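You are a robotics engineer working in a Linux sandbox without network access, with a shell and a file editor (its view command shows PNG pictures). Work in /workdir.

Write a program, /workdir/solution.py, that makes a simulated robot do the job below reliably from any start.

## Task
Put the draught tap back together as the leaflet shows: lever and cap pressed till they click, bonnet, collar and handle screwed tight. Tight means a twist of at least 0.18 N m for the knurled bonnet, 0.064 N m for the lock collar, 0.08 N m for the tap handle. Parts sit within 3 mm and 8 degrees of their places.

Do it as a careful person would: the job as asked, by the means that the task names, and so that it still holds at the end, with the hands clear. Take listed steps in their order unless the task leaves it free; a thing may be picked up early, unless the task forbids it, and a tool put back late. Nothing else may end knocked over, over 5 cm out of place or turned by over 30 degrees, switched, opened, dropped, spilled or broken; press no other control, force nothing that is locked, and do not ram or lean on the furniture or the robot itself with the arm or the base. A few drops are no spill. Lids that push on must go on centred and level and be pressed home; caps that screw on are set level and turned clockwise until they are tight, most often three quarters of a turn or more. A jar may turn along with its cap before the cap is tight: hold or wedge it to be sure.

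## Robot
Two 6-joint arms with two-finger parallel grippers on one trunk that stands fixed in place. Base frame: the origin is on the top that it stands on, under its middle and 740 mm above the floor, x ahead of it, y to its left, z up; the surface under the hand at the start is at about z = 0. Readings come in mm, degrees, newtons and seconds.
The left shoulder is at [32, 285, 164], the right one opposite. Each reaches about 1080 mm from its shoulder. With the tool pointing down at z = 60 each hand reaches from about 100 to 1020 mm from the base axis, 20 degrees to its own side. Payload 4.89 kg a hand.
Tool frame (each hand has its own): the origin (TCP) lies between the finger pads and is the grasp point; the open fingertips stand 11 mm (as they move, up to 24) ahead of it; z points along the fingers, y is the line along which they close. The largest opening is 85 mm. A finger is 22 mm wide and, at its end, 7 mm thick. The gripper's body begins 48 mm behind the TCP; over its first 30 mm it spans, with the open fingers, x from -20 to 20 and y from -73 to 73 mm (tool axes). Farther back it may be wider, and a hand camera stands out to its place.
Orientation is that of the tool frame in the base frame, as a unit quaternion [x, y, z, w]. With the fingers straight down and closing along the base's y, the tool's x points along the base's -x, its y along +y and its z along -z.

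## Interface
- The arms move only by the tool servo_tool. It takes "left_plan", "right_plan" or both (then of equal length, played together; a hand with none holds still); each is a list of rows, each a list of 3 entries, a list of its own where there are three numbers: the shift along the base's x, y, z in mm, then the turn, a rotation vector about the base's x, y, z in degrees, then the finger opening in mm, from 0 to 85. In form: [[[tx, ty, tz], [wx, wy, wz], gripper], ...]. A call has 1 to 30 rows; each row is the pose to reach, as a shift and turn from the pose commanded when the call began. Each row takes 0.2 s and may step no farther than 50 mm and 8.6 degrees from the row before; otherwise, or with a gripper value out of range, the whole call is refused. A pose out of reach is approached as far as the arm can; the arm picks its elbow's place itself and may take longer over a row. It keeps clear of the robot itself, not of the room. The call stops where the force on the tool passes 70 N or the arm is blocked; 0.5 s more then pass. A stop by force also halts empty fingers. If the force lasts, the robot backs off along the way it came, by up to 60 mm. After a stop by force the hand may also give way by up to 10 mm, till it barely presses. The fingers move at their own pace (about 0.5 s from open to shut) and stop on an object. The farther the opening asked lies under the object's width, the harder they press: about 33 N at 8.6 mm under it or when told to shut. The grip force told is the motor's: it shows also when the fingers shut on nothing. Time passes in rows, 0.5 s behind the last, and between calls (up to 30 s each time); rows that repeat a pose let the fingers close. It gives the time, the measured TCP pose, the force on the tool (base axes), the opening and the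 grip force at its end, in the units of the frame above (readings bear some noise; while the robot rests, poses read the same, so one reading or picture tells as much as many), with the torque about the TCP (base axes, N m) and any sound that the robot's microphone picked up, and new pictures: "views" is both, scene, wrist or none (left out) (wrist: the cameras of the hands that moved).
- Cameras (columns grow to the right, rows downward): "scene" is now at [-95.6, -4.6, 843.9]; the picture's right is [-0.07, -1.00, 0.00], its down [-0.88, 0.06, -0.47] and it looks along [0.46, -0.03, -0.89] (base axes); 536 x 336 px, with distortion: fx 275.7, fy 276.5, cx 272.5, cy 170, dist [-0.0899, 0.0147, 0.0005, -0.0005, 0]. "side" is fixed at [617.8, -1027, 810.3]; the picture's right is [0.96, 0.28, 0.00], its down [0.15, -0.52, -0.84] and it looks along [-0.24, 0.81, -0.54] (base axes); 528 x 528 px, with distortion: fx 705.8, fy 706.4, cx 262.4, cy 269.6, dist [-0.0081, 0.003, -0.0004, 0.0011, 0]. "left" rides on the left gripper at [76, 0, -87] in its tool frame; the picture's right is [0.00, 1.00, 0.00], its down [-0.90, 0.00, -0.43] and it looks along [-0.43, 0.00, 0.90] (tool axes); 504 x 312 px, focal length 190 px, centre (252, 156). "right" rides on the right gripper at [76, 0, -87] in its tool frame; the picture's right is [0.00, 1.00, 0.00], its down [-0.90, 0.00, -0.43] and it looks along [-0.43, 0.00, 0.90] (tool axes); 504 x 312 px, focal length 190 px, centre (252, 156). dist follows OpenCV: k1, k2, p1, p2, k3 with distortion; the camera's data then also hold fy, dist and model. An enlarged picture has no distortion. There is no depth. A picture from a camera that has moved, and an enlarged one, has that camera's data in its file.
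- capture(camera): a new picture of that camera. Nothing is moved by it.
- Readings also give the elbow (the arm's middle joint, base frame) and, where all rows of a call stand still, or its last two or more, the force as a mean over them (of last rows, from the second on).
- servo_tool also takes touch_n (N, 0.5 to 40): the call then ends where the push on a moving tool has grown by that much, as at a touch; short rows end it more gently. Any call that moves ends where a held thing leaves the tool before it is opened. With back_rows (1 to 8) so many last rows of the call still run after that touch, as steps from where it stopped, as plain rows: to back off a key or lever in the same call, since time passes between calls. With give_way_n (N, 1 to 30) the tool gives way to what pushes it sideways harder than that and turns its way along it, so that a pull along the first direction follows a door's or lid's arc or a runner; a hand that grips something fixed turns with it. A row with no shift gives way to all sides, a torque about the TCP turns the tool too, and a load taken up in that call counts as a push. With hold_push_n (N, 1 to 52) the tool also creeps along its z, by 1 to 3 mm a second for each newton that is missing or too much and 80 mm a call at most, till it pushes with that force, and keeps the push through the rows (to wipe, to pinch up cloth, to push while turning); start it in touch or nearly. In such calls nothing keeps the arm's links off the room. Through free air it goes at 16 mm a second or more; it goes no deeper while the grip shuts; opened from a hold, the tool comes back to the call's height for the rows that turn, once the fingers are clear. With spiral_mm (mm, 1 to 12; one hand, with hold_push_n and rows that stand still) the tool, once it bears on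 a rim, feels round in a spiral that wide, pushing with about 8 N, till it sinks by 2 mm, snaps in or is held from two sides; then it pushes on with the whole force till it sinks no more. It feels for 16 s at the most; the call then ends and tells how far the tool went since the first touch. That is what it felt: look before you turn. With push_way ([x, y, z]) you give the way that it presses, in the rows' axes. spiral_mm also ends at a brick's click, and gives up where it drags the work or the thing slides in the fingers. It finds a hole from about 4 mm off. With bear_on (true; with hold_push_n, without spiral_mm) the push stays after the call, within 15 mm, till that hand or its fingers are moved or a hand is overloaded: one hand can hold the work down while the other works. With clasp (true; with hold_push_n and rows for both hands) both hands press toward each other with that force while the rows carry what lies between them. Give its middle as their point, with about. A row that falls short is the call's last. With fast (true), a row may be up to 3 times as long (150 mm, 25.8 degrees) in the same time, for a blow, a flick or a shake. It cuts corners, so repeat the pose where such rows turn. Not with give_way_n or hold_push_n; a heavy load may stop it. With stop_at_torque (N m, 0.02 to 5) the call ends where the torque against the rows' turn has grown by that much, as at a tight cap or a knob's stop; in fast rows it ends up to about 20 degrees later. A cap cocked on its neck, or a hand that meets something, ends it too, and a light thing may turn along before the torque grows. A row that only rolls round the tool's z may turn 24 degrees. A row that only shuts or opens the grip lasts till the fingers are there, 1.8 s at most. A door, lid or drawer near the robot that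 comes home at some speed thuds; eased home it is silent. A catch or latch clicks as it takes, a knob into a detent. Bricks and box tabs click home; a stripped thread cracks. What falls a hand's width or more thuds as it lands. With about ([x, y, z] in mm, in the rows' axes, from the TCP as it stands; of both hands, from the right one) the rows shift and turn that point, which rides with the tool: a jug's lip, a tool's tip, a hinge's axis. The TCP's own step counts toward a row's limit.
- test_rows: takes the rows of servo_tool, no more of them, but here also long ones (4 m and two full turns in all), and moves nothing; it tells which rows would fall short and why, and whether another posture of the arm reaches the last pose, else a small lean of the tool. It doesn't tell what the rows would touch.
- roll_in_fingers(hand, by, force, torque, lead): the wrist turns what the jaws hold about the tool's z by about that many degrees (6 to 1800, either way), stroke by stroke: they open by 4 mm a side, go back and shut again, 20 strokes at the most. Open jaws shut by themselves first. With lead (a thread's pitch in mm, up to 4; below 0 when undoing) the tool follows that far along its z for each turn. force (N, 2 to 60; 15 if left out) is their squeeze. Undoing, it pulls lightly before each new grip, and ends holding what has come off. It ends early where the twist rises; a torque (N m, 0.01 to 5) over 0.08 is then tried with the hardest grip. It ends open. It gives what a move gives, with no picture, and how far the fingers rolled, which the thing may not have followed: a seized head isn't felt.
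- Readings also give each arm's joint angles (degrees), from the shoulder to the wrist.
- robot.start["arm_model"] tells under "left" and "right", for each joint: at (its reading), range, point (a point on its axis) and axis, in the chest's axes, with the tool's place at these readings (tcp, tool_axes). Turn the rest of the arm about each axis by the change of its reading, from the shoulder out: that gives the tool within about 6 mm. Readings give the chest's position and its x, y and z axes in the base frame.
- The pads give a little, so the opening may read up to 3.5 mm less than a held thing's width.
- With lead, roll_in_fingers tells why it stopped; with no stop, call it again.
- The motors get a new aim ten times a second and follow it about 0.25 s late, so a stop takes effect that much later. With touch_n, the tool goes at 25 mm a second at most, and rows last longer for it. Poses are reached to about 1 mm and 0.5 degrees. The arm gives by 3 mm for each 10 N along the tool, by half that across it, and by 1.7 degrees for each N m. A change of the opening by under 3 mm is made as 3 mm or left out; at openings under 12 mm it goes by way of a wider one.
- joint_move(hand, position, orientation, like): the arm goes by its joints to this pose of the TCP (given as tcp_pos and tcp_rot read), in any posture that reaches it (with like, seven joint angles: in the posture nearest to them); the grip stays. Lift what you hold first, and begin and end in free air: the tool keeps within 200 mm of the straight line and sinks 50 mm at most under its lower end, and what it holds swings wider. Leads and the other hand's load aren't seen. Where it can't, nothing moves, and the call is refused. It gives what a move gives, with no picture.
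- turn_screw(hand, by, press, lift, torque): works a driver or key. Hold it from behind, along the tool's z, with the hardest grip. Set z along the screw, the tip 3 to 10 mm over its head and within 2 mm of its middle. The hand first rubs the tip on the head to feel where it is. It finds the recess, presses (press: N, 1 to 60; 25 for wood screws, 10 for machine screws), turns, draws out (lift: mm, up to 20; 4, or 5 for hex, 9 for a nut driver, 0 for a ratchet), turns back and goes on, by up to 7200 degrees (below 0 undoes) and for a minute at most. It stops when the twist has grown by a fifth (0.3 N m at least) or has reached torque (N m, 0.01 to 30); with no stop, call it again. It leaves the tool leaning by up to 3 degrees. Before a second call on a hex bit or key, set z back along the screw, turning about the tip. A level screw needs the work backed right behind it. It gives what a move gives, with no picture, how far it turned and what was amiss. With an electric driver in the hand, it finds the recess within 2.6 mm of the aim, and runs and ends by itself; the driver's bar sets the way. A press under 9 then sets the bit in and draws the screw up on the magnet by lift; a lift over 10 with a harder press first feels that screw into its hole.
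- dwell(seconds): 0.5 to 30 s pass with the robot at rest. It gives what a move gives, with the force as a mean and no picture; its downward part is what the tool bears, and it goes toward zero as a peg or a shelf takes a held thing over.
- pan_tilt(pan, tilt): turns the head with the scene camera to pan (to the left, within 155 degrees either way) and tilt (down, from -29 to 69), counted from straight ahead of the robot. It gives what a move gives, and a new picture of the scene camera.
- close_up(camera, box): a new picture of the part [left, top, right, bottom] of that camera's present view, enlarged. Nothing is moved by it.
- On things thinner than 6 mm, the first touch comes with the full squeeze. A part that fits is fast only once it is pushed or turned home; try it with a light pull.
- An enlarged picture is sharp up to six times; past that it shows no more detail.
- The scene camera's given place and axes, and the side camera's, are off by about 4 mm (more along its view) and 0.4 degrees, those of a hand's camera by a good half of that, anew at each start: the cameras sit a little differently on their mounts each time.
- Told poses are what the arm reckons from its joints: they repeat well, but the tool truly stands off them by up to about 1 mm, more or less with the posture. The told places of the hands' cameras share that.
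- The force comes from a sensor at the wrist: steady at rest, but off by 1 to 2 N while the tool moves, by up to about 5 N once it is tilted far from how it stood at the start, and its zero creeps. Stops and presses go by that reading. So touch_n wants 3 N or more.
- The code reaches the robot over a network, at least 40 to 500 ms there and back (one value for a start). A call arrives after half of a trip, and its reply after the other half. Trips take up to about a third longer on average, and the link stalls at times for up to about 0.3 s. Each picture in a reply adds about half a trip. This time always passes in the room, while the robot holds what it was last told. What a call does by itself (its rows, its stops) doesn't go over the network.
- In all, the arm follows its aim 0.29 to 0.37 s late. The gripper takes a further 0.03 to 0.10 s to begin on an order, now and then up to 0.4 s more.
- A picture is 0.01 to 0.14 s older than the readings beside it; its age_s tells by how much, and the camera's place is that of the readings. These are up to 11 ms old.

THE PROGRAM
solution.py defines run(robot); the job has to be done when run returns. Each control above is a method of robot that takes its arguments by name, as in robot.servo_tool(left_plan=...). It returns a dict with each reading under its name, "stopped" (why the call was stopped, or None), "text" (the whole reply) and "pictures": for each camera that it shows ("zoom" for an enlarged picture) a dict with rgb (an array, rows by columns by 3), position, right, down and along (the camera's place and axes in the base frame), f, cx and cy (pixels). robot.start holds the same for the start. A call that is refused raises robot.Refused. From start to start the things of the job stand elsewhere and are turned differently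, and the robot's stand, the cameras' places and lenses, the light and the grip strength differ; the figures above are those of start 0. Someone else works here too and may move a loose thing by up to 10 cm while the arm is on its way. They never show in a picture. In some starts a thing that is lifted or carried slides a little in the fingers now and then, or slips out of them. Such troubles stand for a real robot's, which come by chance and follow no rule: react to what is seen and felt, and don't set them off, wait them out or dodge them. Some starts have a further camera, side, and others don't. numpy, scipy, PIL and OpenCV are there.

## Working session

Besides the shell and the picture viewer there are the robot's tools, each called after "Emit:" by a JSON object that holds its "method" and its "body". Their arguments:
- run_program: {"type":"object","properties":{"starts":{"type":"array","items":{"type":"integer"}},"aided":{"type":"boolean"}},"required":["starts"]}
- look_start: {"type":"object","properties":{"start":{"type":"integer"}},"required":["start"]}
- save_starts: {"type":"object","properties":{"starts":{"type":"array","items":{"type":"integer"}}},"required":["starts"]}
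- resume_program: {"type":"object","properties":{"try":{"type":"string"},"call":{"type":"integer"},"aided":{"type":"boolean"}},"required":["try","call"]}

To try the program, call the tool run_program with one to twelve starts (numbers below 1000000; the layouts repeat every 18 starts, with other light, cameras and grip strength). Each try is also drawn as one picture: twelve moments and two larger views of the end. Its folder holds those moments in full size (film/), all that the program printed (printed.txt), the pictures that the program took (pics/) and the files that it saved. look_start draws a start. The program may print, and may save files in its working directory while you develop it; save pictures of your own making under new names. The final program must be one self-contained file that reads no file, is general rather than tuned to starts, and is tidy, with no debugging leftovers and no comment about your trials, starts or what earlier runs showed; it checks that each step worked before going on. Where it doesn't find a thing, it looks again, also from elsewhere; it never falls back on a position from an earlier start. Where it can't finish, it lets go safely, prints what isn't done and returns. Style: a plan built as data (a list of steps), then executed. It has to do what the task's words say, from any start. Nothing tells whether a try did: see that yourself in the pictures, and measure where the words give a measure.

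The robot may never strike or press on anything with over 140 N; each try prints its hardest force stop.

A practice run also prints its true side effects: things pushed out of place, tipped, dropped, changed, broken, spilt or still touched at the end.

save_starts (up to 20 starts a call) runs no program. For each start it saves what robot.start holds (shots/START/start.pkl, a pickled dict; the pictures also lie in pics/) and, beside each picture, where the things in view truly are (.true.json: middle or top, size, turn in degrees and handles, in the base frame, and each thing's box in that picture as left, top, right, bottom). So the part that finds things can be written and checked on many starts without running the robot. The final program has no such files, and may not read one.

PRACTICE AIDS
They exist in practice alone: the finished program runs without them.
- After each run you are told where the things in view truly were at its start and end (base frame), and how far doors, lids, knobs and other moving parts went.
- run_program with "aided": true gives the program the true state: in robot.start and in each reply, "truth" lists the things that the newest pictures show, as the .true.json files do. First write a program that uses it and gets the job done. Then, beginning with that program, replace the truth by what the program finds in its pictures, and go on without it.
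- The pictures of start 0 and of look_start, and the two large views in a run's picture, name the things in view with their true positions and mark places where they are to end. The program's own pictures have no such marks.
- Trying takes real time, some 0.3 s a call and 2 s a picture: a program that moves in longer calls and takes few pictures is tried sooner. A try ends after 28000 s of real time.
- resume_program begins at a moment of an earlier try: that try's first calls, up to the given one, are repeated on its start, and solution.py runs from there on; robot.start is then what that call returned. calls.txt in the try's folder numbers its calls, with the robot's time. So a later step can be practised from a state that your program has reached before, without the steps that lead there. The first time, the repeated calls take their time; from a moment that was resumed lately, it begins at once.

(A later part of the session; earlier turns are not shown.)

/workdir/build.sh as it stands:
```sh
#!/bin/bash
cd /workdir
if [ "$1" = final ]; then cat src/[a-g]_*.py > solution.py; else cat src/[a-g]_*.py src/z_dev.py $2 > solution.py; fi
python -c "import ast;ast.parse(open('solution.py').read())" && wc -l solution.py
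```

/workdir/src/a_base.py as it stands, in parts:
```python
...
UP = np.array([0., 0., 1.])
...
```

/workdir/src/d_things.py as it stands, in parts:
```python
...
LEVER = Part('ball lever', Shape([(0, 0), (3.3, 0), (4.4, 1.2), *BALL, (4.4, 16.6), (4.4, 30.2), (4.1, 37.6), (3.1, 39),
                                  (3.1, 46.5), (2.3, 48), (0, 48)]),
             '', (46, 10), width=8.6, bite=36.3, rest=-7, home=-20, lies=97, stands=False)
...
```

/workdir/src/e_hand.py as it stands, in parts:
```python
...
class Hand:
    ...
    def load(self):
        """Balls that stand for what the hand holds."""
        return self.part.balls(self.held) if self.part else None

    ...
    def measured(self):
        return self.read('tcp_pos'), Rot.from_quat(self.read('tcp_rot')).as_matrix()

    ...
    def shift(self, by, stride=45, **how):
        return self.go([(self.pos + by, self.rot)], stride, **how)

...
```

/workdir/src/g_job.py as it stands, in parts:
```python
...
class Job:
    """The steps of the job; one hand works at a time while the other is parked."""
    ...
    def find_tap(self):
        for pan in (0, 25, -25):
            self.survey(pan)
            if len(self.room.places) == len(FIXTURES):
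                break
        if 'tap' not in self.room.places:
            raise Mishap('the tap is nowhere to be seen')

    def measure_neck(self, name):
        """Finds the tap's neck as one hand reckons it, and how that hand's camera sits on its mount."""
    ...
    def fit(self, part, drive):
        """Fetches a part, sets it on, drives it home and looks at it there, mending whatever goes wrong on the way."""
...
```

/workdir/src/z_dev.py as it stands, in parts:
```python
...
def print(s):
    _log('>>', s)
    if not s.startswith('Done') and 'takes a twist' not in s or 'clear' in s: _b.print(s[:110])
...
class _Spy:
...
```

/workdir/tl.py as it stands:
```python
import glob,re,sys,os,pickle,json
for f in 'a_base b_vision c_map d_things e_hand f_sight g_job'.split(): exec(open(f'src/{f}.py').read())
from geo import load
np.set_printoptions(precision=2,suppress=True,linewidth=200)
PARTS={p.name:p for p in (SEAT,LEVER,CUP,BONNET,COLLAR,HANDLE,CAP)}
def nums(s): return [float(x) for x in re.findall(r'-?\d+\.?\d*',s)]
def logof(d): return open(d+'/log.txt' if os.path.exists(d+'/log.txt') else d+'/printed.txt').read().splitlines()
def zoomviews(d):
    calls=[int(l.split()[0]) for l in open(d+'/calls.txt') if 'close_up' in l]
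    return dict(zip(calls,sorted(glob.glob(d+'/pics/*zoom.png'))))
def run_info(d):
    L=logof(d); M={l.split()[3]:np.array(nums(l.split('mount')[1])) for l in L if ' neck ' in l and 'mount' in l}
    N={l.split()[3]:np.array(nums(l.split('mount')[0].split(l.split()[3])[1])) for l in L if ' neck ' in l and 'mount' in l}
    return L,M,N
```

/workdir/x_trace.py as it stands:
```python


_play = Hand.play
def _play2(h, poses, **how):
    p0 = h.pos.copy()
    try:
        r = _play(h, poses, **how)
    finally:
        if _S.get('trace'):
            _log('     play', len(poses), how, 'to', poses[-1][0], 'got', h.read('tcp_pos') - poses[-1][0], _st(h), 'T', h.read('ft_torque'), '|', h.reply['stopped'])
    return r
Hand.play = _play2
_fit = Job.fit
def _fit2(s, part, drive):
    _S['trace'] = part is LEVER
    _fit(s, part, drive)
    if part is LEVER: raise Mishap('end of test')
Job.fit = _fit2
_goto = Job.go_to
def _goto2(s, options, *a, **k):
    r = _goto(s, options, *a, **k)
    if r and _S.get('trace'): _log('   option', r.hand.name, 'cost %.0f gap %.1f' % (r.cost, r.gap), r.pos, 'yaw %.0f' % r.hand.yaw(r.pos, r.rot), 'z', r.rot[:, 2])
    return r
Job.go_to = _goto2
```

```bash
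cd /workdir && grep -n "" runs/051_start201/log.txt | sed -n '8,110p' | cut -c1-270
```

```text
8:[63 t102] pin_down mid [178.53 208.56   4.6 ] slant 0.0 yaw -121 score 0.54
9:[67 t109] took left yaw 60 lean -15 [ 6.73  0.   26.15] F [ 0.1  0.1 -0.5] Tz 0.02 w 17.2 gf 39.3
10:[72 t120] put down [139.7  80.4  57.2]
11:[75 t125] pick_out ball seat [139.79  80.29  -0.5 ] 28 mid [140.45  78.6    7.45] slant 0.2 yaw -68 score 0.69
12:[78 t131] pin_down mid [140.62  78.97   4.19] slant 0.0 yaw 130 score 0.57
13:[82 t138] took left yaw -45 lean 0 [-0.11  0.   28.11] F [ 0.4  0.  -0.3] Tz -0.01 w 17.2 gf 39.8
14:[85 t141] in_fingers shift [ 0.    0.   -0.22] lean 0.0 score 0.47
15:[85 t141]    true-est [ 0.11 -0.29 -0.39] tilt 0
16:[86 t144]   push 4 False h -0.99  F [ 0.1 -0.8 -0.1] Tz 0.01 w 17.2 gf 39.4
17:[87 t146]   push 3.5 True h -3.49  F [ 0.4 -0.6  0.5] Tz 0.00 w 17.2 gf 40.0
18:[87 t146] set on -3.49 (rest -4.0) off [ 0.35 -0.16] F [ 0.4 -0.6  0.5] Tz 0.00 w 17.2 gf 40.0
19:[93 t156] on_tap seat -20 (array([225.,  70., 104.]), 0, 54.0)
20:[93 t156] >> Done: drop in the ball seat.
21:[95 t159]      play 8 {} to [256.54 201.06  92.3 ] got [0.16 0.34 0.4 ] F [ 0.2 -0.1  0.2] Tz -0.01 w 29.9 gf 0.0 T [ 0.01  0.04 -0.01] | None
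22:[95 t159]    option left cost 0 gap 30.0 [256.54 201.06  92.3 ] yaw 100 z [ 0.  0. -1.]
23:[96 t159] pick_out ball lever [268.15 140.96  -0.5 ] 28 mid [263.4  141.07   5.78] slant 96.8 yaw -179 score 0.40
24:[96 t159] pick_out bonnet [263.4  141.07  -0.24] 8 None
25:[96 t159] pick_out cap [263.4  141.07  -0.24] 8 None
26:[98 t166]      play 15 {} to [261.53 169.14 117.42] got [-0.13  0.26 -0.12] F [ 0.5 -0.1 -0.1] Tz 0.01 w 56.8 gf 0.1 T [-0.01  0.09  0.01] | None
27:[99 t170]      play 15 {} to [263.4  140.78  51.71] got [-0.6  -0.28 -0.41] F [0.5 0.1 0.3] Tz 0.01 w 56.8 gf 0.0 T [-0.04  0.07  0.01] | None
28:[99 t170]    option left cost 1063 gap 57.0 [263.4  140.78  24.8 ] yaw -89 z [ 0.   -0.26 -0.97]
29:[100 t170] pin_down mid [263.68 141.16   5.  ] slant 97.0 yaw -179 score 0.38
30:[101 t172]      play 2 {} to [263.68 140.86  47.23] got [ 0.32 -0.16  0.17] F [0.7 0.3 0.4] Tz -0.02 w 56.8 gf 0.1 T [-0.07  0.08 -0.02] | None
31:[102 t175]      play 9 {'touch_n': 5} to [263.68 140.86  24.32] got [ 0.42  0.04 -0.02] F [0.7 0.  0.7] Tz -0.03 w 56.8 gf 0.1 T [-0.01  0.1  -0.03] | None
32:[103 t176]    ! servo_tool stopped in row 1 (left hand): the force on the tool passed its limit at 70 N (the readings are from after the stop); the commanded pose is now the measured one
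33:[103 t176]      play 1 {} to [263.68 140.86  24.32] got [0.32 0.14 1.98] F [ 1.9 -0.2  0.8] Tz -0.06 w 47.6 gf 39.4 T [ 0.02  0.23 -0.06] | stopped in row 1 (left hand): the force on the tool passed its limit at 70 N (the readings are from after the stop); the comman
34:[104 t178]      play 5 {} to [264.  141.   51.3] got [ 0.4  0.2 -0.4] F [0.7 0.2 0.1] Tz -0.04 w 47.6 gf 39.6 T [-0.04  0.09 -0.04] | None
35:[104 t178] took left yaw -89 lean 166 [ 4.94 23.8  17.51] F [0.7 0.2 0.1] Tz -0.04 w 47.6 gf 39.6
36:[106 t182]      play 11 {} to [319.33  -4.24 176.3 ] got [-0.23 -0.06 -0.4 ] F [ 0.3  0.1 -0.5] Tz 0.01 w 47.6 gf 39.8 T [-0.02  0.05  0.01] | None
37:[107 t184]      play 10 {} to [ 345.71 -120.     41.46] got [-0.11  0.   -0.56] F [ 0.6  0.  -0.4] Tz 0.01 w 47.6 gf 39.5 T [0.   0.09 0.01] | None
38:[107 t184]    option left cost -68 gap 48.0 [ 345.71 -120.     26.46] yaw 0 z [ 0.  0. -1.]
39:[108 t188]      play 17 {'touch_n': 3.5} to [ 345.71 -120.     18.46] got [-0.11  0.3   6.54] F [0.5 0.1 0.4] Tz 0.01 w 47.6 gf 39.2 T [-0.07  0.06  0.01] | stopped in row 14 (left hand): the force on the tool changed by as much as was asked; the commanded pose now l
40:[109 t189]      play 1 {} to [ 345.6 -119.7   25. ] got [ 0.   0.  -0.1] F [0.4 0.2 0. ] Tz 0.01 w 57.5 gf 0.0 T [-0.06  0.08  0.01] | None
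41:[110 t191]      play 5 {} to [ 345.6 -119.7   55. ] got [-0.1  0.   0.4] F [ 0.3 -0.2 -0.9] Tz 0.00 w 57.5 gf 0.1 T [0.03 0.05 0.  ] | None
42:[110 t191] put down [ 345.6 -119.7   55. ]
43:[112 t195]      play 13 {} to [426.42  -8.04 400.  ] got [0.58 0.44 0.2 ] F [ 0.2 -0.3  0. ] Tz -0.01 w 57.5 gf 0.1 T [ 0.03  0.04 -0.01] | None
44:[113 t198]      play 13 {} to [450.  399.9 400. ] got [ 0.4 -0.6 -0.2] F [ 0.2 -0.7 -0.2] Tz -0.01 w 57.5 gf 0.1 T [ 0.07  0.04 -0.01] | None
45:[115 t202]      play 11 {} to [ 368.89 -221.64  399.91] got [-0.09  0.14 -0.51] F [-0.4  0.1  0.7] Tz -0.02 w 29.9 gf 0.1 T [-0.01 -0.05 -0.02] | None
46:[116 t205]      play 11 {} to [ 329.08 -180.78   93.25] got [ 0.02 -0.32  0.15] F [-0.3 -0.1  0.5] Tz 0.00 w 29.9 gf 0.0 T [ 0.01 -0.05  0.  ] | None
47:[116 t205]    option right cost 0 gap 30.0 [ 329.08 -180.78   93.25] yaw -100 z [ 0.  0. -1.]
48:[117 t205] pick_out ball lever [ 339.85 -119.69   -0.5 ] 28 mid [ 331.09 -120.43    5.6 ] slant 97.2 yaw -82 score 0.50
49:[119 t210]      play 12 {} to [ 334.28 -144.57   51.05] got [ 0.02  0.57 -0.15] F [1.5 1.5 1.3] Tz 0.18 w 17.9 gf 0.0 T [-0.2   0.02  0.18] | None
50:[119 t210]    option right cost 61 gap 17.6 [ 334.28 -144.57   24.14] yaw -82 z [-0.1   0.78 -0.62]
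51:[120 t210] pin_down mid [ 330.85 -121.23    4.88] slant 97.0 yaw -82 score 0.58
52:[121 t212]      play 2 {} to [ 334.03 -145.37   46.44] got [0.37 0.47 0.36] F [1.2 1.5 0.9] Tz 0.12 w 17.9 gf 0.1 T [-0.16  0.01  0.12] | None
53:[122 t214]      play 9 {'touch_n': 5} to [ 334.03 -145.37   23.54] got [0.67 0.37 0.06] F [1.6 1.4 2.3] Tz 0.24 w 17.9 gf 0.5 T [-0.26  0.07  0.24] | None
54:[123 t216]      play 1 {} to [ 334.03 -145.37   23.54] got [0.77 0.27 0.16] F [0.8 0.8 2.1] Tz 0.11 w 8.5 gf 40.0 T [-0.14 -0.04  0.11] | None
55:[124 t218]      play 5 {} to [ 334.03 -145.37   48.54] got [ 0.27  0.17 -0.04] F [ 1.1  2.7 -0.2] Tz 0.14 w 8.5 gf 39.9 T [-0.2   0.02  0.14] | None
56:[124 t218] took right yaw -82 lean -45 [16.85  0.   47.67] F [ 1.1  2.7 -0.2] Tz 0.14 w 8.5 gf 39.9
57:[126 t221]    ! servo_tool heard: thud | stopped in row 13 (right hand): the held thing left the tool; the commanded pose is now the measured one | stopped in row 13 (right hand): the held thing left the tool; the commanded pose is now the measured one
58:[126 t221]      play 19 {} to [226.17  91.59 178.5 ] got [ 54.03 -75.09   0.1 ] F [-1.3 -1.2 -0.1] Tz 0.05 w 0.0 gf 31.8 T [ 0.12 -0.13  0.05] | stopped in row 13 (right hand): the held thing left the tool; the commanded pose is now the measured one
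59:[126 t221] >> ball lever: it slipped out of the fingers; looking for it
60:[128 t224]      play 7 {} to [269.43 -44.59 101.25] got [-0.03  0.39  0.05] F [-0.3  0.4  0.7] Tz 0.00 w 29.9 gf 0.1 T [-0.07 -0.04  0.  ] | None
61:[128 t224]    option right cost 0 gap 30.0 [269.43 -44.59 101.25] yaw -100 z [ 0.  0. -1.]
62:[129 t224] pick_out ball lever [280.2  16.5   7.5] 28 None
63:[131 t228]      play 9 {} to [278.42   6.43 294.75] got [-0.32 -0.53 -0.55] F [-0.3  0.5 -0.6] Tz 0.00 w 29.9 gf 0.0 T [-0.07 -0.06  0.  ] | None
64:[131 t228]    option right cost 100 gap 30.0 [278.42   6.43 294.75] yaw -100 z [ 0.  0. -1.]
65:[132 t228] scan [280.2  16.5   0. ] 5
66:[134 t232]      play 10 {} to [ 195.92 -188.39  208.45] got [ 0.18 -0.21  0.15] F [-0.3  0.8  1. ] Tz 0.01 w 29.9 gf 0.0 T [-0.14 -0.02  0.01] | None
67:[134 t232]    option right cost 0 gap 30.0 [ 195.92 -188.39  208.45] yaw -100 z [ 0.  0. -1.]
68:[135 t232] pick_out ball lever [ 204.81 -137.99    9.5 ] 62 None
69:[137 t237]      play 12 {} to [333.03  59.93 294.75] got [-0.03  0.07 -0.05] F [-0.2 -0.1  0.3] Tz 0.00 w 29.9 gf 0.1 T [ 0.03 -0.03  0.  ] | None
70:[137 t237]    option right cost 0 gap 30.0 [333.03  59.93 294.75] yaw -100 z [ 0.  0. -1.]
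71:[138 t237] scan [334.81  70.01   0.  ] 5
72:[140 t240]      play 7 {} to [239.42  19.61 206.45] got [-0.32  0.09  0.45] F [0.1 1.1 0. ] Tz 0.00 w 29.9 gf 0.1 T [-0.16  0.04  0.  ] | None
73:[140 t240]    option right cost 100 gap 30.0 [239.42  19.61 206.45] yaw -100 z [ 0.  0. -1.]
74:[141 t240] pick_out ball lever [248.31  70.01   7.5 ] 62 None
75:[143 t247]      play 20 {} to [ 450.  -400.1  400. ] got [-0.1  0.1  0.3] F [-0.1  0.5  0.3] Tz 0.00 w 29.9 gf 0.1 T [-0.07  0.01  0.  ] | None
76:[148 t248] survey {'leaflet': (array([434.81, 150.01]), np.float64(-4.0)), 'tap': (array([224.81,  70.01]), np.float64(0.0)), 'board': (array([ 204.81, -137.99]), np.float64(109.0))} 6
77:[150 t254]      play 11 {} to [ 333.4  -261.81  400.09] got [-0.   -0.29  0.01] F [-0.4  0.5  0.3] Tz 0.01 w 29.9 gf 0.0 T [-0.07 -0.06  0.01] | None
78:[151 t257]      play 11 {} to [ 290.66 -238.54   93.25] got [-0.06  0.14  0.45] F [ 0.1 -0.2 -0.2] Tz 0.02 w 29.9 gf 0.1 T [0.05 0.03 0.02] | None
79:[151 t257]    option right cost 0 gap 30.0 [ 290.66 -238.54   93.25] yaw -100 z [ 0.  0. -1.]
80:[152 t257] pick_out ball lever [ 301.44 -177.45   -0.5 ] 28 mid [ 303.93 -174.38    5.35] slant 97.2 yaw -88 score 0.51
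81:[154 t261]      play 9 {} to [ 304.07 -178.15   53.89] got [ 0.53 -0.45  0.31] F [-1.2 -0.9 -0.1] Tz 0.12 w 17.9 gf 0.1 T [ 0.06 -0.08  0.12] | None
82:[154 t261]    option right cost 1039 gap 17.6 [ 304.07 -178.15   26.98] yaw -88 z [ 0.02 -0.5  -0.87]
83:[155 t261] pin_down mid [ 304.11 -173.78    4.88] slant 97.0 yaw -88 score 0.55
84:[156 t263]      play 2 {} to [ 304.27 -177.55   49.29] got [ 0.43  0.05 -0.09] F [-1.  -0.5  0. ] Tz 0.12 w 17.9 gf 0.0 T [ 0.   -0.06  0.12] | None
85:[157 t266]      play 9 {'touch_n': 5} to [ 304.27 -177.55   26.39] got [ 0.53  0.25 -0.09] F [-1.5 -1.2  1.8] Tz 0.15 w 17.9 gf 0.1 T [ 0.11 -0.12  0.15] | None
86:[158 t267]      play 1 {} to [ 304.27 -177.55   26.39] got [ 0.53  0.25 -0.09] F [-1.8 -1.   1.1] Tz 0.17 w 8.5 gf 39.6 T [ 0.15 -0.14  0.17] | None
87:[159 t269]      play 5 {} to [ 304.27 -177.55   51.39] got [ 0.23 -0.25 -0.09] F [-1.3 -0.5 -2. ] Tz 0.09 w 8.5 gf 39.9 T [-0.09 -0.1   0.09] | None
88:[159 t269] took right yaw -88 lean -127 [32.95 -0.    2.27] F [-1.3 -0.5 -2. ] Tz 0.09 w 8.5 gf 39.9
89:[161 t272]      play 6 {} to [ 380.   -203.55   42.4 ] got [ 0.4   0.25 -0.1 ] F [-1.6 -1.5  0.3] Tz 0.15 w 8.5 gf 39.8 T [ 0.19 -0.14  0.15] | None
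90:[161 t272]    option right cost -102 gap 8.6 [ 380.   -203.55   27.4 ] yaw -90 z [-0.   -0.5  -0.87]
91:[162 t275]      play 17 {'touch_n': 3.5} to [ 380.   -203.55   19.4 ] got [0.1  0.15 7.1 ] F [-1.8 -0.7 -0.2] Tz 0.18 w 8.5 gf 39.6 T [ 0.05 -0.15  0.18] | stopped in row 14 (right hand): the force on the tool changed by as much as was asked; the commanded pose now l
92:[163 t277]      play 1 {} to [ 380.1 -203.4   26.5] got [ 0.   0.  -0.1] F [-1.7 -1.4 -0.1] Tz 0.15 w 17.2 gf 0.0 T [ 0.13 -0.12  0.15] | None
93:[164 t278]      play 5 {} to [ 380.1 -203.4   56.5] got [-0.1  0.1 -0.2] F [-0.9 -0.8 -0.3] Tz 0.10 w 17.2 gf 0.0 T [ 0.03 -0.07  0.1 ] | None
94:[164 t278] put down [ 380.1 -203.4   56.5]
95:[166 t282]      play 11 {} to [ 349.14 -253.54   93.25] got [ 0.46 -0.16 -0.05] F [-0.1  0.5  0. ] Tz 0.00 w 29.9 gf 0.1 T [-0.08  0.02  0.  ] | None
96:[166 t282]    option right cost 0 gap 30.0 [ 349.14 -253.54   93.25] yaw -120 z [ 0.  0. -1.]
97:[167 t282] pick_out ball lever [ 380.16 -199.82   -0.5 ] 28 mid [ 380.16 -200.36    5.2 ] slant 97.1 yaw -90 score 0.45
98:[169 t287]      play 14 {} to [ 380.16 -224.7    51.05] got [-0.46 -0.3   0.05] F [1.8 1.7 0.4] Tz 0.20 w 17.2 gf 0.0 T [-0.13  0.09  0.2 ] | None
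99:[169 t287]    option right cost 61 gap 17.6 [ 380.16 -224.7    24.14] yaw -90 z [-0.    0.79 -0.62]
100:[170 t287] pin_down mid [ 379.51 -201.14    4.88] slant 97.0 yaw -90 score 0.54
101:[171 t289]      play 2 {} to [ 379.54 -225.49   46.44] got [ 0.16  0.29 -0.34] F [1.9 1.5 0.9] Tz 0.22 w 17.2 gf 0.0 T [-0.19  0.11  0.22] | None
102:[172 t292]      play 9 {'touch_n': 5} to [ 379.54 -225.49   23.54] got [-0.04  0.39 -0.24] F [2.1 2.  2.7] Tz 0.27 w 17.2 gf 0.1 T [-0.28  0.13  0.27] | None
103:[173 t293]      play 1 {} to [ 379.54 -225.49   23.54] got [-0.14  0.39 -0.04] F [1.4 2.1 2.6] Tz 0.20 w 8.5 gf 39.4 T [-0.32  0.05  0.2 ] | None
104:[174 t295]    ! servo_tool stopped in row 5 (right hand): the held thing left the tool; the commanded pose is now the measured one | stopped in row 5 (right hand): the held thing left the tool; the commanded pose is now the measured one
105:[174 t295]      play 5 {} to [ 379.54 -225.49   48.54] got [-0.24  0.39 -0.54] F [1.7 1.9 0.4] Tz 0.17 w 0.0 gf 29.9 T [-0.16  0.07  0.17] | stopped in row 5 (right hand): the held thing left the tool; the commanded pose is now the measured one
106:[174 t295] >> ball lever: it slipped out of the fingers; looking for it
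107:[176 t299]      play 15 {} to [ 348.29 -278.82   93.25] got [ 0.31 -0.18  0.75] F [ 0.7  0.7 -0.3] Tz 0.00 w 29.9 gf 0.0 T [-0.09  0.12  0.  ] | None
108:[176 t299]    option right cost 0 gap 30.0 [ 348.29 -278.82   93.25] yaw -120 z [ 0.  0. -1.]
109:[177 t299] pick_out ball lever [ 379.3 -225.1   -0.5] 28 mid [ 379.69 -200.55    5.33] slant 96.9 yaw -91 score 0.49
110:[179 t305]      play 14 {} to [ 379.43 -224.9    51.05] got [-0.13  0.    0.05] F [1.4 2.1 1.3] Tz 0.15 w 17.9 gf 0.0 T [-0.27  0.06  0.15] | None
```

```bash
cd /workdir && grep -n "" runs/051_start129/log.txt | sed -n '8,45p' | cut -c1-270; echo;  grep -n "" runs/051_start147/log.txt | sed -n '8,40p' | cut -c1-270
```

```text
8:[63 t95] pin_down mid [178.75 209.66   3.99] slant 0.0 yaw 57 score 0.61
9:[67 t101] took left yaw 60 lean -15 [ 6.03  0.   26.54] F [ 0.4  0.1 -1.1] Tz -0.02 w 17.1 gf 24.0
10:[72 t111] put down [139.1  80.8  56.8]
11:[75 t116] pick_out ball seat [139.63  80.46   0.1 ] 28 mid [139.63  80.43   4.93] slant 0.5 yaw -90 score 0.71
12:[78 t122] pin_down mid [139.86  80.52   4.92] slant 0.0 yaw -38 score 0.61
13:[82 t128] took left yaw -45 lean -0 [ 0.33  0.   27.78] F [ 0.  -0.2 -0.7] Tz -0.02 w 17.1 gf 23.6
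14:[85 t130] in_fingers shift [0.   0.   0.08] lean 0.0 score 0.48
15:[85 t130]    true-est [-0.54 -0.17 -0.16] tilt 0
16:[86 t133]   push 4 True h -1.26  F [-0.4 -0.2  0.3] Tz 0.01 w 17.1 gf 24.0
17:[87 t139]    ! servo_tool stopped in row 3 (left hand): it sank and bears again, or is held from two sides; the commanded pose is now the measured one
18:[87 t139] set on -3.36 (rest -4.0) off [-0.68 -0.33] F [ 1.  -0.3  0.5] Tz 0.00 w 17.1 gf 23.9
19:[93 t148] on_tap seat -20 (array([225.,  71., 104.]), 0, 53.0)
20:[93 t148] >> Done: drop in the ball seat.
21:[95 t151]      play 8 {} to [258.22 201.02  92.6 ] got [-0.02  0.48  0.1 ] F [0.  0.  0.4] Tz 0.00 w 30.0 gf 0.0 T [-0.01 -0.01  0.  ] | None
22:[95 t151]    option left cost 0 gap 30.0 [258.22 201.02  92.6 ] yaw 100 z [ 0.  0. -1.]
23:[96 t151] pick_out ball lever [268.12 141.43   0.1 ] 28 mid [263.34 142.56   3.9 ] slant 97.1 yaw -180 score 0.39
24:[96 t151] pick_out bonnet [263.34 142.56  -2.07] 8 None
25:[96 t151] pick_out cap [263.34 142.56  -2.07] 8 None
26:[98 t156]      play 7 {} to [263.34 142.26  52.31] got [-0.44 -0.06  0.39] F [-0.6 -0.7  0. ] Tz 0.03 w 57.3 gf 0.0 T [ 0.11 -0.1   0.03] | None
27:[98 t156]    option left cost 1063 gap 57.0 [263.34 142.26  25.4 ] yaw 90 z [ 0.   -0.26 -0.97]
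28:[99 t156] pin_down mid [263.4  140.55   5.48] slant 97.0 yaw 180 score 0.27
29:[100 t158]      play 2 {} to [263.4  140.25  47.7 ] got [-0.6  -0.05 -0.4 ] F [-0.9 -0.9  0.5] Tz 0.02 w 57.3 gf 0.1 T [ 0.14 -0.12  0.02] | None
30:[101 t160]      play 9 {'touch_n': 5} to [263.4  140.25  24.8 ] got [ 0.4  -0.15 -0.2 ] F [-0.6 -0.5  0.1] Tz 0.03 w 57.3 gf 0.1 T [ 0.08 -0.09  0.03] | None
31:[102 t161]    ! servo_tool stopped in row 1 (left hand): the force on the tool passed its limit at 70 N (the readings are from after the stop); the commanded pose is now the measured one
32:[102 t161]      play 1 {} to [263.4  140.25  24.8 ] got [0.1  0.35 1.6 ] F [-0.9 -0.4 -0.6] Tz 0.02 w 47.7 gf 23.8 T [ 0.02 -0.13  0.02] | stopped in row 1 (left hand): the force on the tool passed its limit at 70 N (the readings are from after the stop); the command
33:[103 t163]      play 5 {} to [263.5 140.6  51.4] got [-0.5  0.  -0.7] F [-0.6 -0.9 -0.6] Tz 0.00 w 47.7 gf 23.3 T [ 0.1  -0.07  0.  ] | None
34:[103 t163] took left yaw 90 lean -165 [ -4.73 -23.82  17.38] F [-0.6 -0.9 -0.6] Tz 0.00 w 47.7 gf 23.3
35:[105 t168]      play 17 {} to [374.54 280.    41.23] got [-0.14  0.   -0.33] F [ 0.  -0.2 -0.1] Tz 0.01 w 47.7 gf 23.9 T [ 0.01 -0.01  0.01] | None
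36:[105 t168]    option left cost -41 gap 48.0 [374.54 280.    26.23] yaw 0 z [ 0.  0. -1.]
37:[106 t171]      play 17 {'touch_n': 3.5} to [374.54 280.    18.23] got [ 0.36 -0.1   6.87] F [ 0.1 -0.4  0.3] Tz 0.00 w 47.7 gf 23.8 T [ 0.04 -0.03  0.  ] | stopped in row 14 (left hand): the force on the tool changed by as much as was asked; the commanded pose now l
38:[107 t172]      play 1 {} to [374.9 279.9  25.1] got [0. 0. 0.] F [-0.2 -0.4  0.4] Tz 0.01 w 57.6 gf 0.1 T [ 0.05 -0.05  0.01] | None
39:[108 t174]      play 5 {} to [374.9 279.9  55.1] got [-0.5 -0.1 -0.7] F [-0.2 -0.3 -0.3] Tz -0.01 w 57.6 gf 0.0 T [ 0.03 -0.03 -0.01] | None
40:[108 t174] put down [374.9 279.9  55.1]
41:[110 t177]      play 11 {} to [352.95 302.41  92.6 ] got [-0.15 -0.31 -0.6 ] F [ 0.4 -0.5 -0.4] Tz -0.01 w 30.3 gf 0.0 T [ 0.05  0.06 -0.01] | None
42:[111 t180]      play 10 {} to [334.52 319.1   92.6 ] got [-0.92  0.5  -0.5 ] F [ 0.1 -0.5  0.1] Tz -0.01 w 30.3 gf 0.0 T [ 0.07  0.01 -0.01] | None
43:[111 t180]    option left cost 0 gap 30.0 [334.52 319.1   92.6 ] yaw 140 z [ 0.  0. -1.]
44:[112 t180] pick_out ball lever [380.4  279.82   0.1 ] 28 mid [373.48 280.9    4.04] slant 96.9 yaw 80 score 0.39
45:[112 t180] pick_out bonnet [373.48 280.9   -1.96] 8 None

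8:[63 t124] pin_down mid [179.1  209.26   4.08] slant 0.0 yaw -127 score 0.55
9:[67 t133] took left yaw 60 lean -15 [ 6.87 -0.   26.34] F [-0.3  0.6  0.1] Tz -0.02 w 17.3 gf 28.9
10:[72 t144] put down [380.1 280.   56.8]
11:[75 t149] pick_out ball seat [380.1  280.12  -0.1 ] 28 mid [380.58 279.92   5.94] slant 0.1 yaw -61 score 0.63
12:[78 t153] pin_down mid [380.2  279.72   4.28] slant 0.0 yaw -46 score 0.62
13:[82 t161] took left yaw 135 lean -0 [ 0.17 -0.   28.12] F [-0.6  0.5  0.3] Tz -0.02 w 17.3 gf 28.7
14:[85 t165] in_fingers shift [-0.   -0.   -0.18] lean 0.0 score 0.44
15:[85 t165]    true-est [ 0.   -0.16  0.36] tilt 0
16:[86 t169]   push 4 False h -1.44  F [-0.5  0.   0.8] Tz 0.01 w 17.3 gf 28.0
17:[87 t172]   push 3.5 True h -3.54  F [-0.3  0.1  1.2] Tz 0.01 w 17.3 gf 28.7
18:[87 t172] set on -3.54 (rest -4.0) off [0.25 0.11] F [-0.3  0.1  1.2] Tz 0.01 w 17.3 gf 28.7
19:[92 t178] on_tap seat -20 (array([225.,  70., 104.]), 0, 114.0)
20:[92 t178] >> Done: drop in the ball seat.
21:[94 t182]      play 8 {} to [258.13 202.35  92.5 ] got [-0.53  0.45  0.3 ] F [ 0.  -0.4  0.4] Tz 0.02 w 30.1 gf 0.1 T [ 0.06 -0.01  0.02] | None
22:[94 t182]    option left cost 0 gap 30.0 [258.13 202.35  92.5 ] yaw 100 z [ 0.  0. -1.]
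23:[95 t182] pick_out ball lever [269.32 142.38  -0.1 ] 28 mid [264.03 141.7    5.07] slant 97.0 yaw -179 score 0.37
24:[95 t182] pick_out bonnet [264.03 141.7   -0.91] 8 None
25:[95 t182] pick_out cap [264.03 141.7   -0.91] 8 None
26:[97 t190]      play 15 {} to [262.57 170.1  117.59] got [-0.57 -0.7  -0.09] F [0.  0.7 0.5] Tz -0.02 w 57.3 gf 0.1 T [-0.09  0.02 -0.02] | None
27:[98 t195]      play 15 {} to [264.03 141.4   52.11] got [-0.33 -0.5   0.39] F [-0.9  0.   0.5] Tz 0.03 w 57.3 gf 0.0 T [ 0.04 -0.14  0.03] | None
28:[98 t195]    option left cost 1063 gap 57.0 [264.03 141.4   25.2 ] yaw -89 z [ 0.   -0.26 -0.97]
29:[99 t195] pin_down mid [264.18 141.69   5.28] slant 97.0 yaw -179 score 0.46
30:[100 t197]      play 2 {} to [264.18 141.39  47.51] got [-0.78 -0.39 -0.41] F [-0.6  0.3  1.3] Tz 0.02 w 57.3 gf 0.0 T [ 0.   -0.11  0.02] | None
31:[101 t200]      play 9 {'touch_n': 5} to [264.18 141.39  24.61] got [-0.18 -0.49 -0.31] F [-0.1  0.2  1.9] Tz 0.01 w 57.3 gf 0.0 T [ 0.03 -0.03  0.01] | None
32:[102 t202]      play 1 {} to [264.18 141.39  24.61] got [0.12 0.01 0.89] F [-1.7  1.1  6.6] Tz 0.02 w 47.7 gf 29.2 T [ 0.01 -0.15  0.02] | None
33:[103 t204]      play 5 {} to [264.18 141.39  49.61] got [-0.48  0.21 -0.31] F [-0.7 -0.1 -0.2] Tz -0.01 w 47.7 gf 29.4 T [ 0.03 -0.12 -0.01] | None
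34:[103 t204] took left yaw -89 lean 170 [ 4.96 23.82 16.58] F [-0.7 -0.1 -0.2] Tz -0.01 w 47.7 gf 29.4
35:[105 t210]      play 16 {} to [385.47 280.    40.47] got [ 0.23  0.1  -0.47] F [-0.2  0.5  0.7] Tz 0.00 w 47.7 gf 28.9 T [-0.08 -0.04  0.  ] | None
36:[105 t210]    option left cost -44 gap 48.0 [385.47 280.    25.47] yaw 0 z [ 0.  0. -1.]
37:[106 t213]      play 17 {'touch_n': 3.5} to [385.47 280.    17.47] got [ 0.43 -0.1   7.43] F [-0.2  0.7  1.3] Tz 0.01 w 47.7 gf 28.8 T [-0.09  0.    0.01] | stopped in row 13 (left hand): the force on the tool changed by as much as was asked; the commanded pose now l
38:[107 t215]      play 1 {} to [385.9 279.9  24.9] got [-0.9  0.3 -0.1] F [-0.3  0.3  0.8] Tz 0.00 w 57.6 gf 0.0 T [-0.04 -0.04  0.  ] | None
39:[108 t217]      play 5 {} to [385.9 279.9  54.9] got [-0.5  0.  -0.3] F [ 0.   0.2 -0.3] Tz -0.02 w 57.6 gf 0.0 T [-0.03  0.   -0.02] | None
40:[108 t217] put down [385.9 279.9  54.9]
```

```bash
cd /workdir && sed -n 92,122p runs/050_start201/calls.txt | tr '\n' ';'; ls runs/050_start201/pics | tr '\n' ' '; python - <<'E'
from PIL import Image
ims=[Image.open(f'runs/050_start201/film/{n}.png') for n in ('06_186s','07_235s','08_293s')]
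print([i.size for i in ims])
w,h=ims[0].size
o=Image.new('RGB',(3*560,560))
for k,i in enumerate(ims): o.paste(i.crop((int(w*.15),0,int(w*.15)+int(h*.7),int(h*.7))).resize((560,560),Image.LANCZOS),(k*560,0))
o.save('v/a.png')
E
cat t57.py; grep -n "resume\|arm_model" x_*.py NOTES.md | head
```

```text
92 157.4 s servo_tool;93 157.6 s close_up;94 158.2 s test_rows;95 160.6 s servo_tool;96 160.8 s close_up;97 162.7 s test_rows;98 166.6 s servo_tool;99 170.4 s servo_tool;100 170.7 s close_up;101 172.4 s servo_tool;102 175.1 s servo_tool;103 176.5 s servo_tool;104 178.3 s servo_tool;105 179.2 s test_rows;106 181.0 s servo_tool;107 181.3 s test_rows;108 186.0 s servo_tool;109 186.2 s close_up;110 190.2 s test_rows;111 193.5 s servo_tool;112 195.3 s servo_tool;113 195.7 s test_rows;114 198.7 s servo_tool;115 201.8 s servo_tool;116 202.0 s close_up;117 206.2 s test_rows;118 209.2 s servo_tool;119 212.1 s servo_tool;120 214.7 s servo_tool;121 215.0 s test_rows;122 218.1 s servo_tool;000_left.json 000_left.png 000_right.json 000_right.png 000_scene.json 000_scene.png 000_side.json 000_side.png 006_scene.json 006_scene.png 007_zoom.json 007_zoom.png 008_zoom.json 008_zoom.png 009_zoom.json 009_zoom.png 010_zoom.json 010_zoom.png 014_zoom.json 014_zoom.png 019_zoom.json 019_zoom.png 023_zoom.json 023_zoom.png 027_zoom.json 027_zoom.png 030_zoom.json 030_zoom.png 034_zoom.json 034_zoom.png 045_zoom.json 045_zoom.png 048_zoom.json 048_zoom.png 052_zoom.json 052_zoom.png 055_zoom.json 055_zoom.png 059_zoom.json 059_zoom.png 062_zoom.json 062_zoom.png 074_zoom.json 074_zoom.png 078_zoom.json 078_zoom.png 093_zoom.json 093_zoom.png 097_zoom.json 097_zoom.png 105_zoom.json 105_zoom.png 115_zoom.json 115_zoom.png 118_zoom.json 118_zoom.png 123_zoom.json 123_zoom.png 134_zoom.json 134_zoom.png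 142_zoom.json 142_zoom.png 152_zoom.json 152_zoom.png 161_zoom.json 161_zoom.png 170_zoom.json 170_zoom.png 180_zoom.json 180_zoom.png 189_zoom.json 189_zoom.png 198_zoom.json 198_zoom.png 206_zoom.json 206_zoom.png 209_zoom.json 209_zoom.png 215_zoom.json 215_zoom.png 220_zoom.json 220_zoom.png 223_zoom.json 223_zoom.png 227_scene.json 227_scene.png 228_zoom.json 228_zoom.png 229_zoom.json 229_zoom.png 230_zoom.json 230_zoom.png 231_zoom.json 231_zoom.png 234_zoom.json 234_zoom.png 239_zoom.json 239_zoom.png 242_zoom.json 242_zoom.png 249_zoom.json 249_zoom.png 268_zoom.json 268_zoom.png 286_zoom.json 286_zoom.png 291_zoom.json 291_zoom.png 295_zoom.json 295_zoom.png 300_zoom.json 300_zoom.png 305_zoom.json 305_zoom.png 311_zoom.json 311_zoom.png 316_zoom.json 316_zoom.png 319_scene.json 319_scene.png 320_zoom.json 320_zoom.png 321_zoom.json 321_zoom.png 322_zoom.json 322_zoom.png 323_zoom.json 323_zoom.png 327_zoom.json 327_zoom.png 334_zoom.json 334_zoom.png 338_zoom.json 338_zoom.png 341_zoom.json 341_zoom.png 348_zoom.json 348_zoom.png [(640, 400), (640, 400), (640, 400)]
exec(open("tl.py").read())
import glob
st=pickle.load(open(sorted(glob.glob('shots/*/start.pkl'))[0],'rb'))
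class R:
    start=st
    class Refused(Exception): pass
    def test_rows(s,**k): return {'text':''}
job=Job(R()); d='runs/048_start115'; L,M,N=run_info(d); z=zoomviews(d); c=sorted(z)
job.room.take_in(Map([View(load(z[k])) for k in c[:4]])); job.room.align(N['right'])
pic=load(z[94]); print(pic['position'],pic['down'])
h=job.hands['right']; rot=np.array([pic['right'],pic['down'],pic['along']]).T
yaw=bearing(pic['right'])-90
ax=turn(z=-179)@turn(y=103.5)@UP; mid=np.array([393.45,-22.66,16.55]); part=SEAT; pose=Pose(mid-4.5*ax,ax)
floor=max(job.room.floor(p)[2] for p in (mid,pose.at(4))); rough=part.resting(np.r_[mid[:2],floor],103.5,-179)
ops=job.rank(grips(part,rough,[h]),mid)
for o in ops[:6]:
    col=[(o.pos+UP*u,o.rot) for u in (0,12,30,55,90)]
    print(o.cost,o.pos,'yaw %.0f'%h.yaw(o.pos,o.rot),'z',o.rot[:,2],o.gap,[ [round(float(h.clearance(col,o.gap,[s]).min()),1) for s in job.room.fixture(n)] for n in FIXTURES], h.clearance(col,o.gap,[]).min())
```

View /workdir/v/a.png

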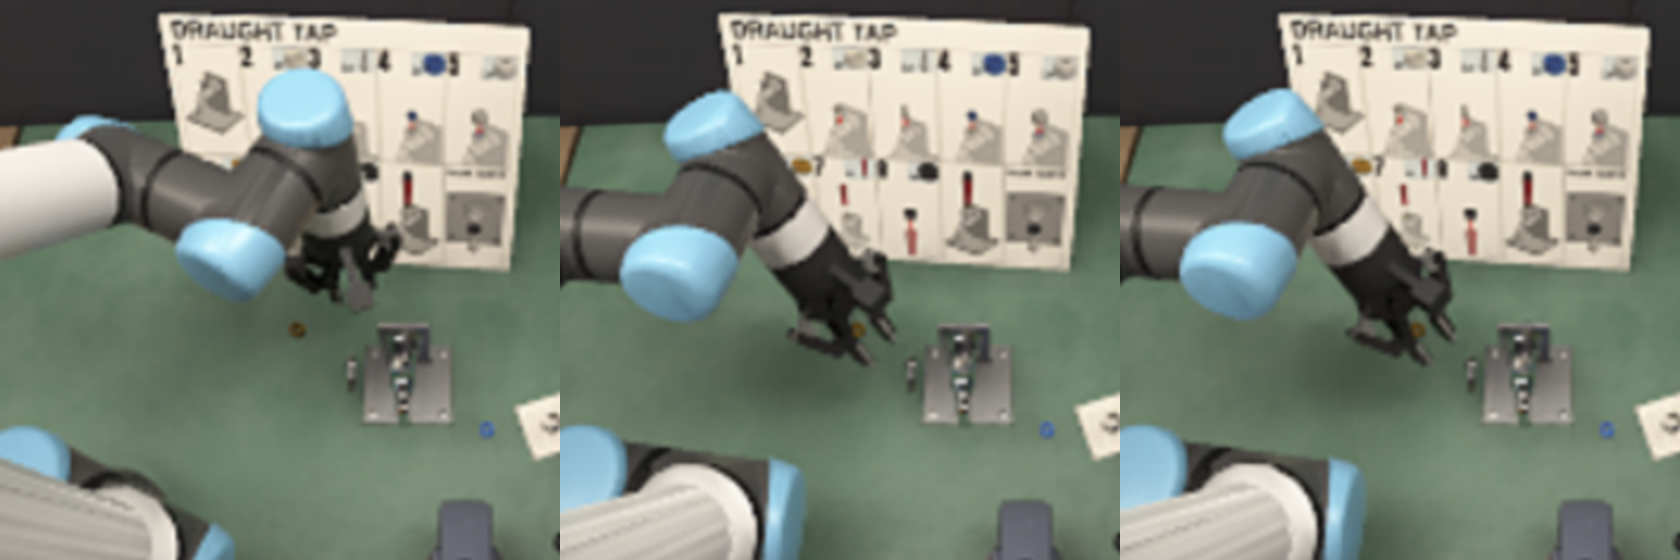

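Emit:
{"method": "save_starts", "body": {"starts": [201]}}

```text
shots/201: start.pkl, pics/000_scene.true.json, pics/000_right.true.json, pics/000_left.true.json, pics/000_side.true.json
```

```bash
cd /workdir && cat > x_resume.py <<'E'


import pickle as _pk
def run(robot):
    spy = _Spy(robot); now = robot.start
    spy.start = _pk.load(open('/workdir/shots/201/start.pkl', 'rb'))
    job = Job(spy)
    for h in job.hands.values():
        h.reply = now; h.pos, h.rot = h.measured()
    job.hand = job.hands['left']; job.hand.opening = 40; job.hand.shift(200 * UP)
    job.find_tap(); job.measure_neck('left'); job.measure_neck('right')
    try: job.fit(LEVER, 'press')
    except Mishap as m: print(str(m))
E
cat x_trace.py x_resume.py > x_both.py && ./build.sh dev x_both.py
```

```text
1579 solution.py
```

Emit:
{"method": "resume_program", "body": {"try": "050_start201", "call": 104, "aided": true}}

```text
start 201: the program ran to its end; ended at 360 s after 99 calls; force stops 1, the hardest at 70 N; side effects: none; picture: runs/053_start201/film.png
truly, at the start (base frame, mm): ball seat middle [179.0, 209.0, 5.0], turned 141.0 degrees; bearing cup middle [188.0, -27.0, 5.0], turned -35.0 degrees; ball lever middle [264.0, 142.0, 6.0], turned -87.0 degrees; knurled bonnet middle [-30.0, 160.0, 9.0], turned 137.0 degrees; lock collar middle [324.0, 216.0, 5.0], turned -63.0 degrees; tap handle middle [214.0, -172.0, 58.0], turned -72.0 degrees; handle cap middle [49.0, -115.0, 10.0], turned -50.0 degrees; tap leaflet middle [523.0, 142.0, 133.0], turned -94.0 degrees
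truly, at the end (base frame, mm): ball seat middle [225.0, 70.0, 104.0], turned 61.0 degrees; bearing cup middle [188.0, -27.0, 5.0], turned -35.0 degrees; ball lever middle [225.0, 70.0, 123.0], turned -48.0 degrees; knurled bonnet middle [-30.0, 160.0, 9.0], turned 137.0 degrees; lock collar middle [324.0, 216.0, 5.0], turned -63.0 degrees; tap handle middle [214.0, -172.0, 58.0], turned -72.0 degrees; handle cap middle [49.0, -115.0, 10.0], turned -50.0 degrees; drying board middle [203.0, -139.0, 14.0], turned -72.0 degrees; tap leaflet middle [525.0, 142.0, 133.0], turned -94.0 degrees
end of test
```

```bash
cd /workdir && cut -c1-280 runs/053_start201/log.txt | head -50
```

```text
[1 t180]    ! servo_tool heard: thud | stopped in row 5 (left hand): the held thing left the tool; the commanded pose is now the measured one | stopped in row 5 (left hand): the held thing left the tool; the commanded pose is now the measured one
[8 t186] survey {'leaflet': (array([432.5, 142.5]), np.float64(-4.0)), 'tap': (array([222.5,  62.5]), np.float64(0.0)), 'board': (array([ 204.5, -145.5]), np.float64(109.0))} 6
[30 t228] neck left [224.99  69.55 118.8 ] mount [ 0.92  1.77  0.69  0.37 -0.22 -0.02]
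[53 t264] neck right [224.63  70.02 118.8 ] mount [-1.27  4.09  1.32 -0.28 -0.03 -0.03]
[55 t269]      play 17 {} to [ 410.09 -116.35  400.  ] got [-0.59 -0.15  0.5 ] F [ 0.3  0.5 -0.3] Tz 0.00 w 0.0 gf 31.9 T [-0.08  0.08  0.  ] | None
[56 t273]      play 16 {} to [ 450.  -400.1  400. ] got [-0.5  0.3 -0.3] F [0.2 0.8 0.7] Tz -0.02 w 0.0 gf 32.7 T [-0.12  0.04 -0.02] | None
[58 t277]      play 11 {} to [336.77 233.64 400.15] got [-0.37 -0.24  0.85] F [ 0.2 -0.1  0.3] Tz 0.00 w 29.9 gf 0.0 T [0.01 0.06 0.  ] | None
[59 t280]      play 11 {} to [290.6  203.03  92.3 ] got [-0.7   0.17  0.5 ] F [ 0.1 -0.1 -0.2] Tz -0.01 w 29.9 gf 0.1 T [ 0.01  0.02 -0.01] | None
[59 t280]    option left cost 0 gap 30.0 [290.6  203.03  92.3 ] yaw 100 z [ 0.  0. -1.]
[60 t280] pick_out ball lever [302.21 142.93  -0.5 ] 28 mid [306.11 143.97   5.05] slant 97.1 yaw 3 score 0.35
[60 t280] pick_out bonnet [306.11 143.97  -0.92] 8 None
[60 t280] pick_out cap [306.11 143.97  -0.92] 8 None
[62 t288]      play 16 {} to [320.28 144.7   51.6 ] got [ 0.02 -0.1   0.3 ] F [0.5 0.  0.3] Tz 0.01 w 17.9 gf 0.1 T [-0.02  0.09  0.01] | None
[62 t288]    option left cost 1049 gap 17.6 [320.28 144.7   24.7 ] yaw 3 z [ 0.  0. -1.]
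[63 t288] pin_down mid [306.48 143.56   5.71] slant 97.0 yaw 3 score 0.43
[64 t290]      play 2 {} to [320.66 144.3   47.83] got [-0.16  0.2  -0.33] F [0. 0. 0.] Tz 0.01 w 17.9 gf 0.1 T [-0.03  0.02  0.01] | None
[65 t293]      play 9 {'touch_n': 5} to [320.66 144.3   24.93] got [0.04 0.1  0.17] F [ 0.1 -0.3  0.2] Tz 0.00 w 17.9 gf 0.0 T [0.02 0.03 0.  ] | None
[66 t294]      play 1 {} to [320.66 144.3   24.93] got [0.04 0.1  0.27] F [0.6 0.3 0.1] Tz -0.01 w 8.5 gf 40.2 T [-0.08  0.08 -0.01] | None
[67 t296]      play 5 {} to [320.66 144.3   49.93] got [ 0.04  0.1  -0.03] F [ 0.3 -0.1 -0.9] Tz 0.00 w 8.5 gf 39.6 T [-0.01  0.06  0.  ] | None
[67 t296] took left yaw 3 lean -97 [38.13  0.   16.42] F [ 0.3 -0.1 -0.9] Tz 0.00 w 8.5 gf 39.6
[69 t300]      play 11 {} to [ 347.12 -107.67   40.47] got [ 0.08 -0.43  0.23] F [ 0.5 -0.5 -0.3] Tz 0.01 w 8.5 gf 39.8 T [0.06 0.09 0.01] | None
[69 t300]    option left cost -70 gap 8.6 [ 347.12 -107.67   25.47] yaw 60 z [ 0.  0. -1.]
[70 t303]      play 17 {'touch_n': 3.5} to [ 347.12 -107.67   17.47] got [ 0.28 -0.43  7.63] F [ 0.2 -0.1  0.3] Tz 0.01 w 8.5 gf 39.4 T [-0.01  0.03  0.01] | stopped in row 13 (left hand): the force on the tool changed by as much as was asked; the commanded pose now lies on the r
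[71 t304]      play 1 {} to [ 347.4 -108.1   25.1] got [0. 0. 0.] F [ 0.3 -0.1  0.1] Tz 0.01 w 17.2 gf 0.0 T [-0.02  0.06  0.01] | None
[72 t306]      play 5 {} to [ 347.4 -108.1   55.1] got [-0.4  0.2  0.1] F [ 0.3 -0.4 -0.3] Tz -0.01 w 17.2 gf 0.0 T [ 0.04  0.06 -0.01] | None
[72 t306] put down [ 347.4 -108.1   55.1]
[74 t310]      play 13 {} to [444.36  39.22 400.  ] got [0.34 1.08 0.1 ] F [0.1 0.1 0.1] Tz -0.01 w 17.2 gf 0.0 T [-0.02  0.01 -0.01] | None
[75 t313]      play 12 {} to [450.  399.9 400. ] got [-0.5  0.2  0.2] F [ 0.  -0.4 -0.2] Tz 0.01 w 17.2 gf 0.1 T [0.03 0.01 0.01] | None
[77 t317]      play 11 {} to [ 369.16 -222.36  399.91] got [-0.16  0.36 -0.81] F [ 0.1  0.1 -0.7] Tz 0.01 w 29.9 gf 0.1 T [0.   0.03 0.01] | None
[78 t320]      play 11 {} to [ 329.61 -181.57   93.25] got [-0.71  0.17 -0.25] F [-0.3  0.6  0.3] Tz 0.02 w 29.9 gf 0.1 T [-0.07 -0.04  0.02] | None
[78 t320]    option right cost 0 gap 30.0 [ 329.61 -181.57   93.25] yaw -100 z [ 0.  0. -1.]
[79 t320] pick_out ball lever [ 340.38 -120.49   -0.5 ] 28 mid [ 339.69 -120.91    5.16] slant 97.5 yaw 59 score 0.50
[81 t326]      play 15 {} to [ 342.91 -140.22   93.17] got [0.09 0.22 0.03] F [ 0.6  0.2 -0.5] Tz 0.02 w 17.9 gf 0.1 T [0.04 0.09 0.02] | None
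[82 t330]      play 15 {} to [352.05 -99.94  51.05] got [-0.05  0.44  0.05] F [-0.8 -2.3  0.4] Tz 0.02 w 17.9 gf 0.1 T [ 0.23 -0.04  0.02] | None
[82 t330]    option right cost 61 gap 17.6 [352.05 -99.94  24.14] yaw 59 z [-0.4  -0.68 -0.62]
[83 t330] pin_down mid [ 340.29 -120.07    4.88] slant 97.0 yaw 60 score 0.55
[84 t332]      play 2 {} to [352.55 -99.03  46.45] got [-0.55  0.23 -0.65] F [-1.2 -2.3  0.6] Tz 0.07 w 17.9 gf 0.0 T [ 0.25 -0.05  0.07] | None
[85 t335]      play 9 {'touch_n': 5} to [352.55 -99.03  23.54] got [-0.25  0.23 -0.04] F [-1.7 -2.   1.8] Tz 0.12 w 17.9 gf 0.1 T [ 0.25 -0.15  0.12] | None
[86 t336]      play 1 {} to [352.55 -99.03  23.54] got [-0.25  0.33  0.06] F [-0.9 -1.7  1.3] Tz 0.05 w 8.5 gf 39.7 T [ 0.23 -0.06  0.05] | None
[87 t338]      play 5 {} to [352.55 -99.03  48.54] got [-0.45  0.23  0.16] F [-1.1 -2.4 -0.3] Tz 0.03 w 8.5 gf 39.5 T [ 0.21 -0.05  0.03] | None
[87 t338] took right yaw 60 lean -45 [17.39  0.   47.78] F [-1.1 -2.4 -0.3] Tz 0.03 w 8.5 gf 39.5
[89 t343]      play 19 {} to [212.7   52.05 178.84] got [-0.7  -0.25 -0.34] F [0.3 2.4 0.5] Tz -0.14 w 8.5 gf 39.4 T [-0.32  0.04 -0.14] | None
[89 t343]    option right cost 0 gap 8.6 [212.7   52.05 178.84] yaw 56 z [ 0.39  0.59 -0.71]
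[90 t343] in_fingers shift [1.59 0.   1.59] lean 0.0 score 0.49
[90 t343]    true-est [-0.59 -0.36 -1.7 ] tilt 1
[91 t347]      play 10 {'touch_n': 4} to [212.49  51.98 162.66] got [-0.39 -0.08  0.34] F [0.5 1.4 0.6] Tz -0.06 w 8.5 gf 39.5 T [-0.2   0.06 -0.06] | None
[91 t347]   push 4 False h -3.92  F [0.5 1.4 0.6] Tz -0.06 w 8.5 gf 39.5
[92 t349]      play 20 {'touch_n': 3.5} to [212.49  51.98 149.66] got [-0.29 -0.08  8.54] F [1.1 2.7 1.3] Tz -0.08 w 8.5 gf 40.0 T [-0.24  0.08 -0.08] | stopped in row 10 (right hand): the force on the tool changed by as much as was asked; the commanded pose now lies on the row's
[92 t349]   push 3.5 True h -8.73  F [1.1 2.7 1.3] Tz -0.08 w 8.5 gf 40.0
[92 t349] set on -8.73 (rest -7.0) off [-0.12  0.03] F [1.1 2.7 1.3] Tz -0.08 w 8.5 gf 40.0
```

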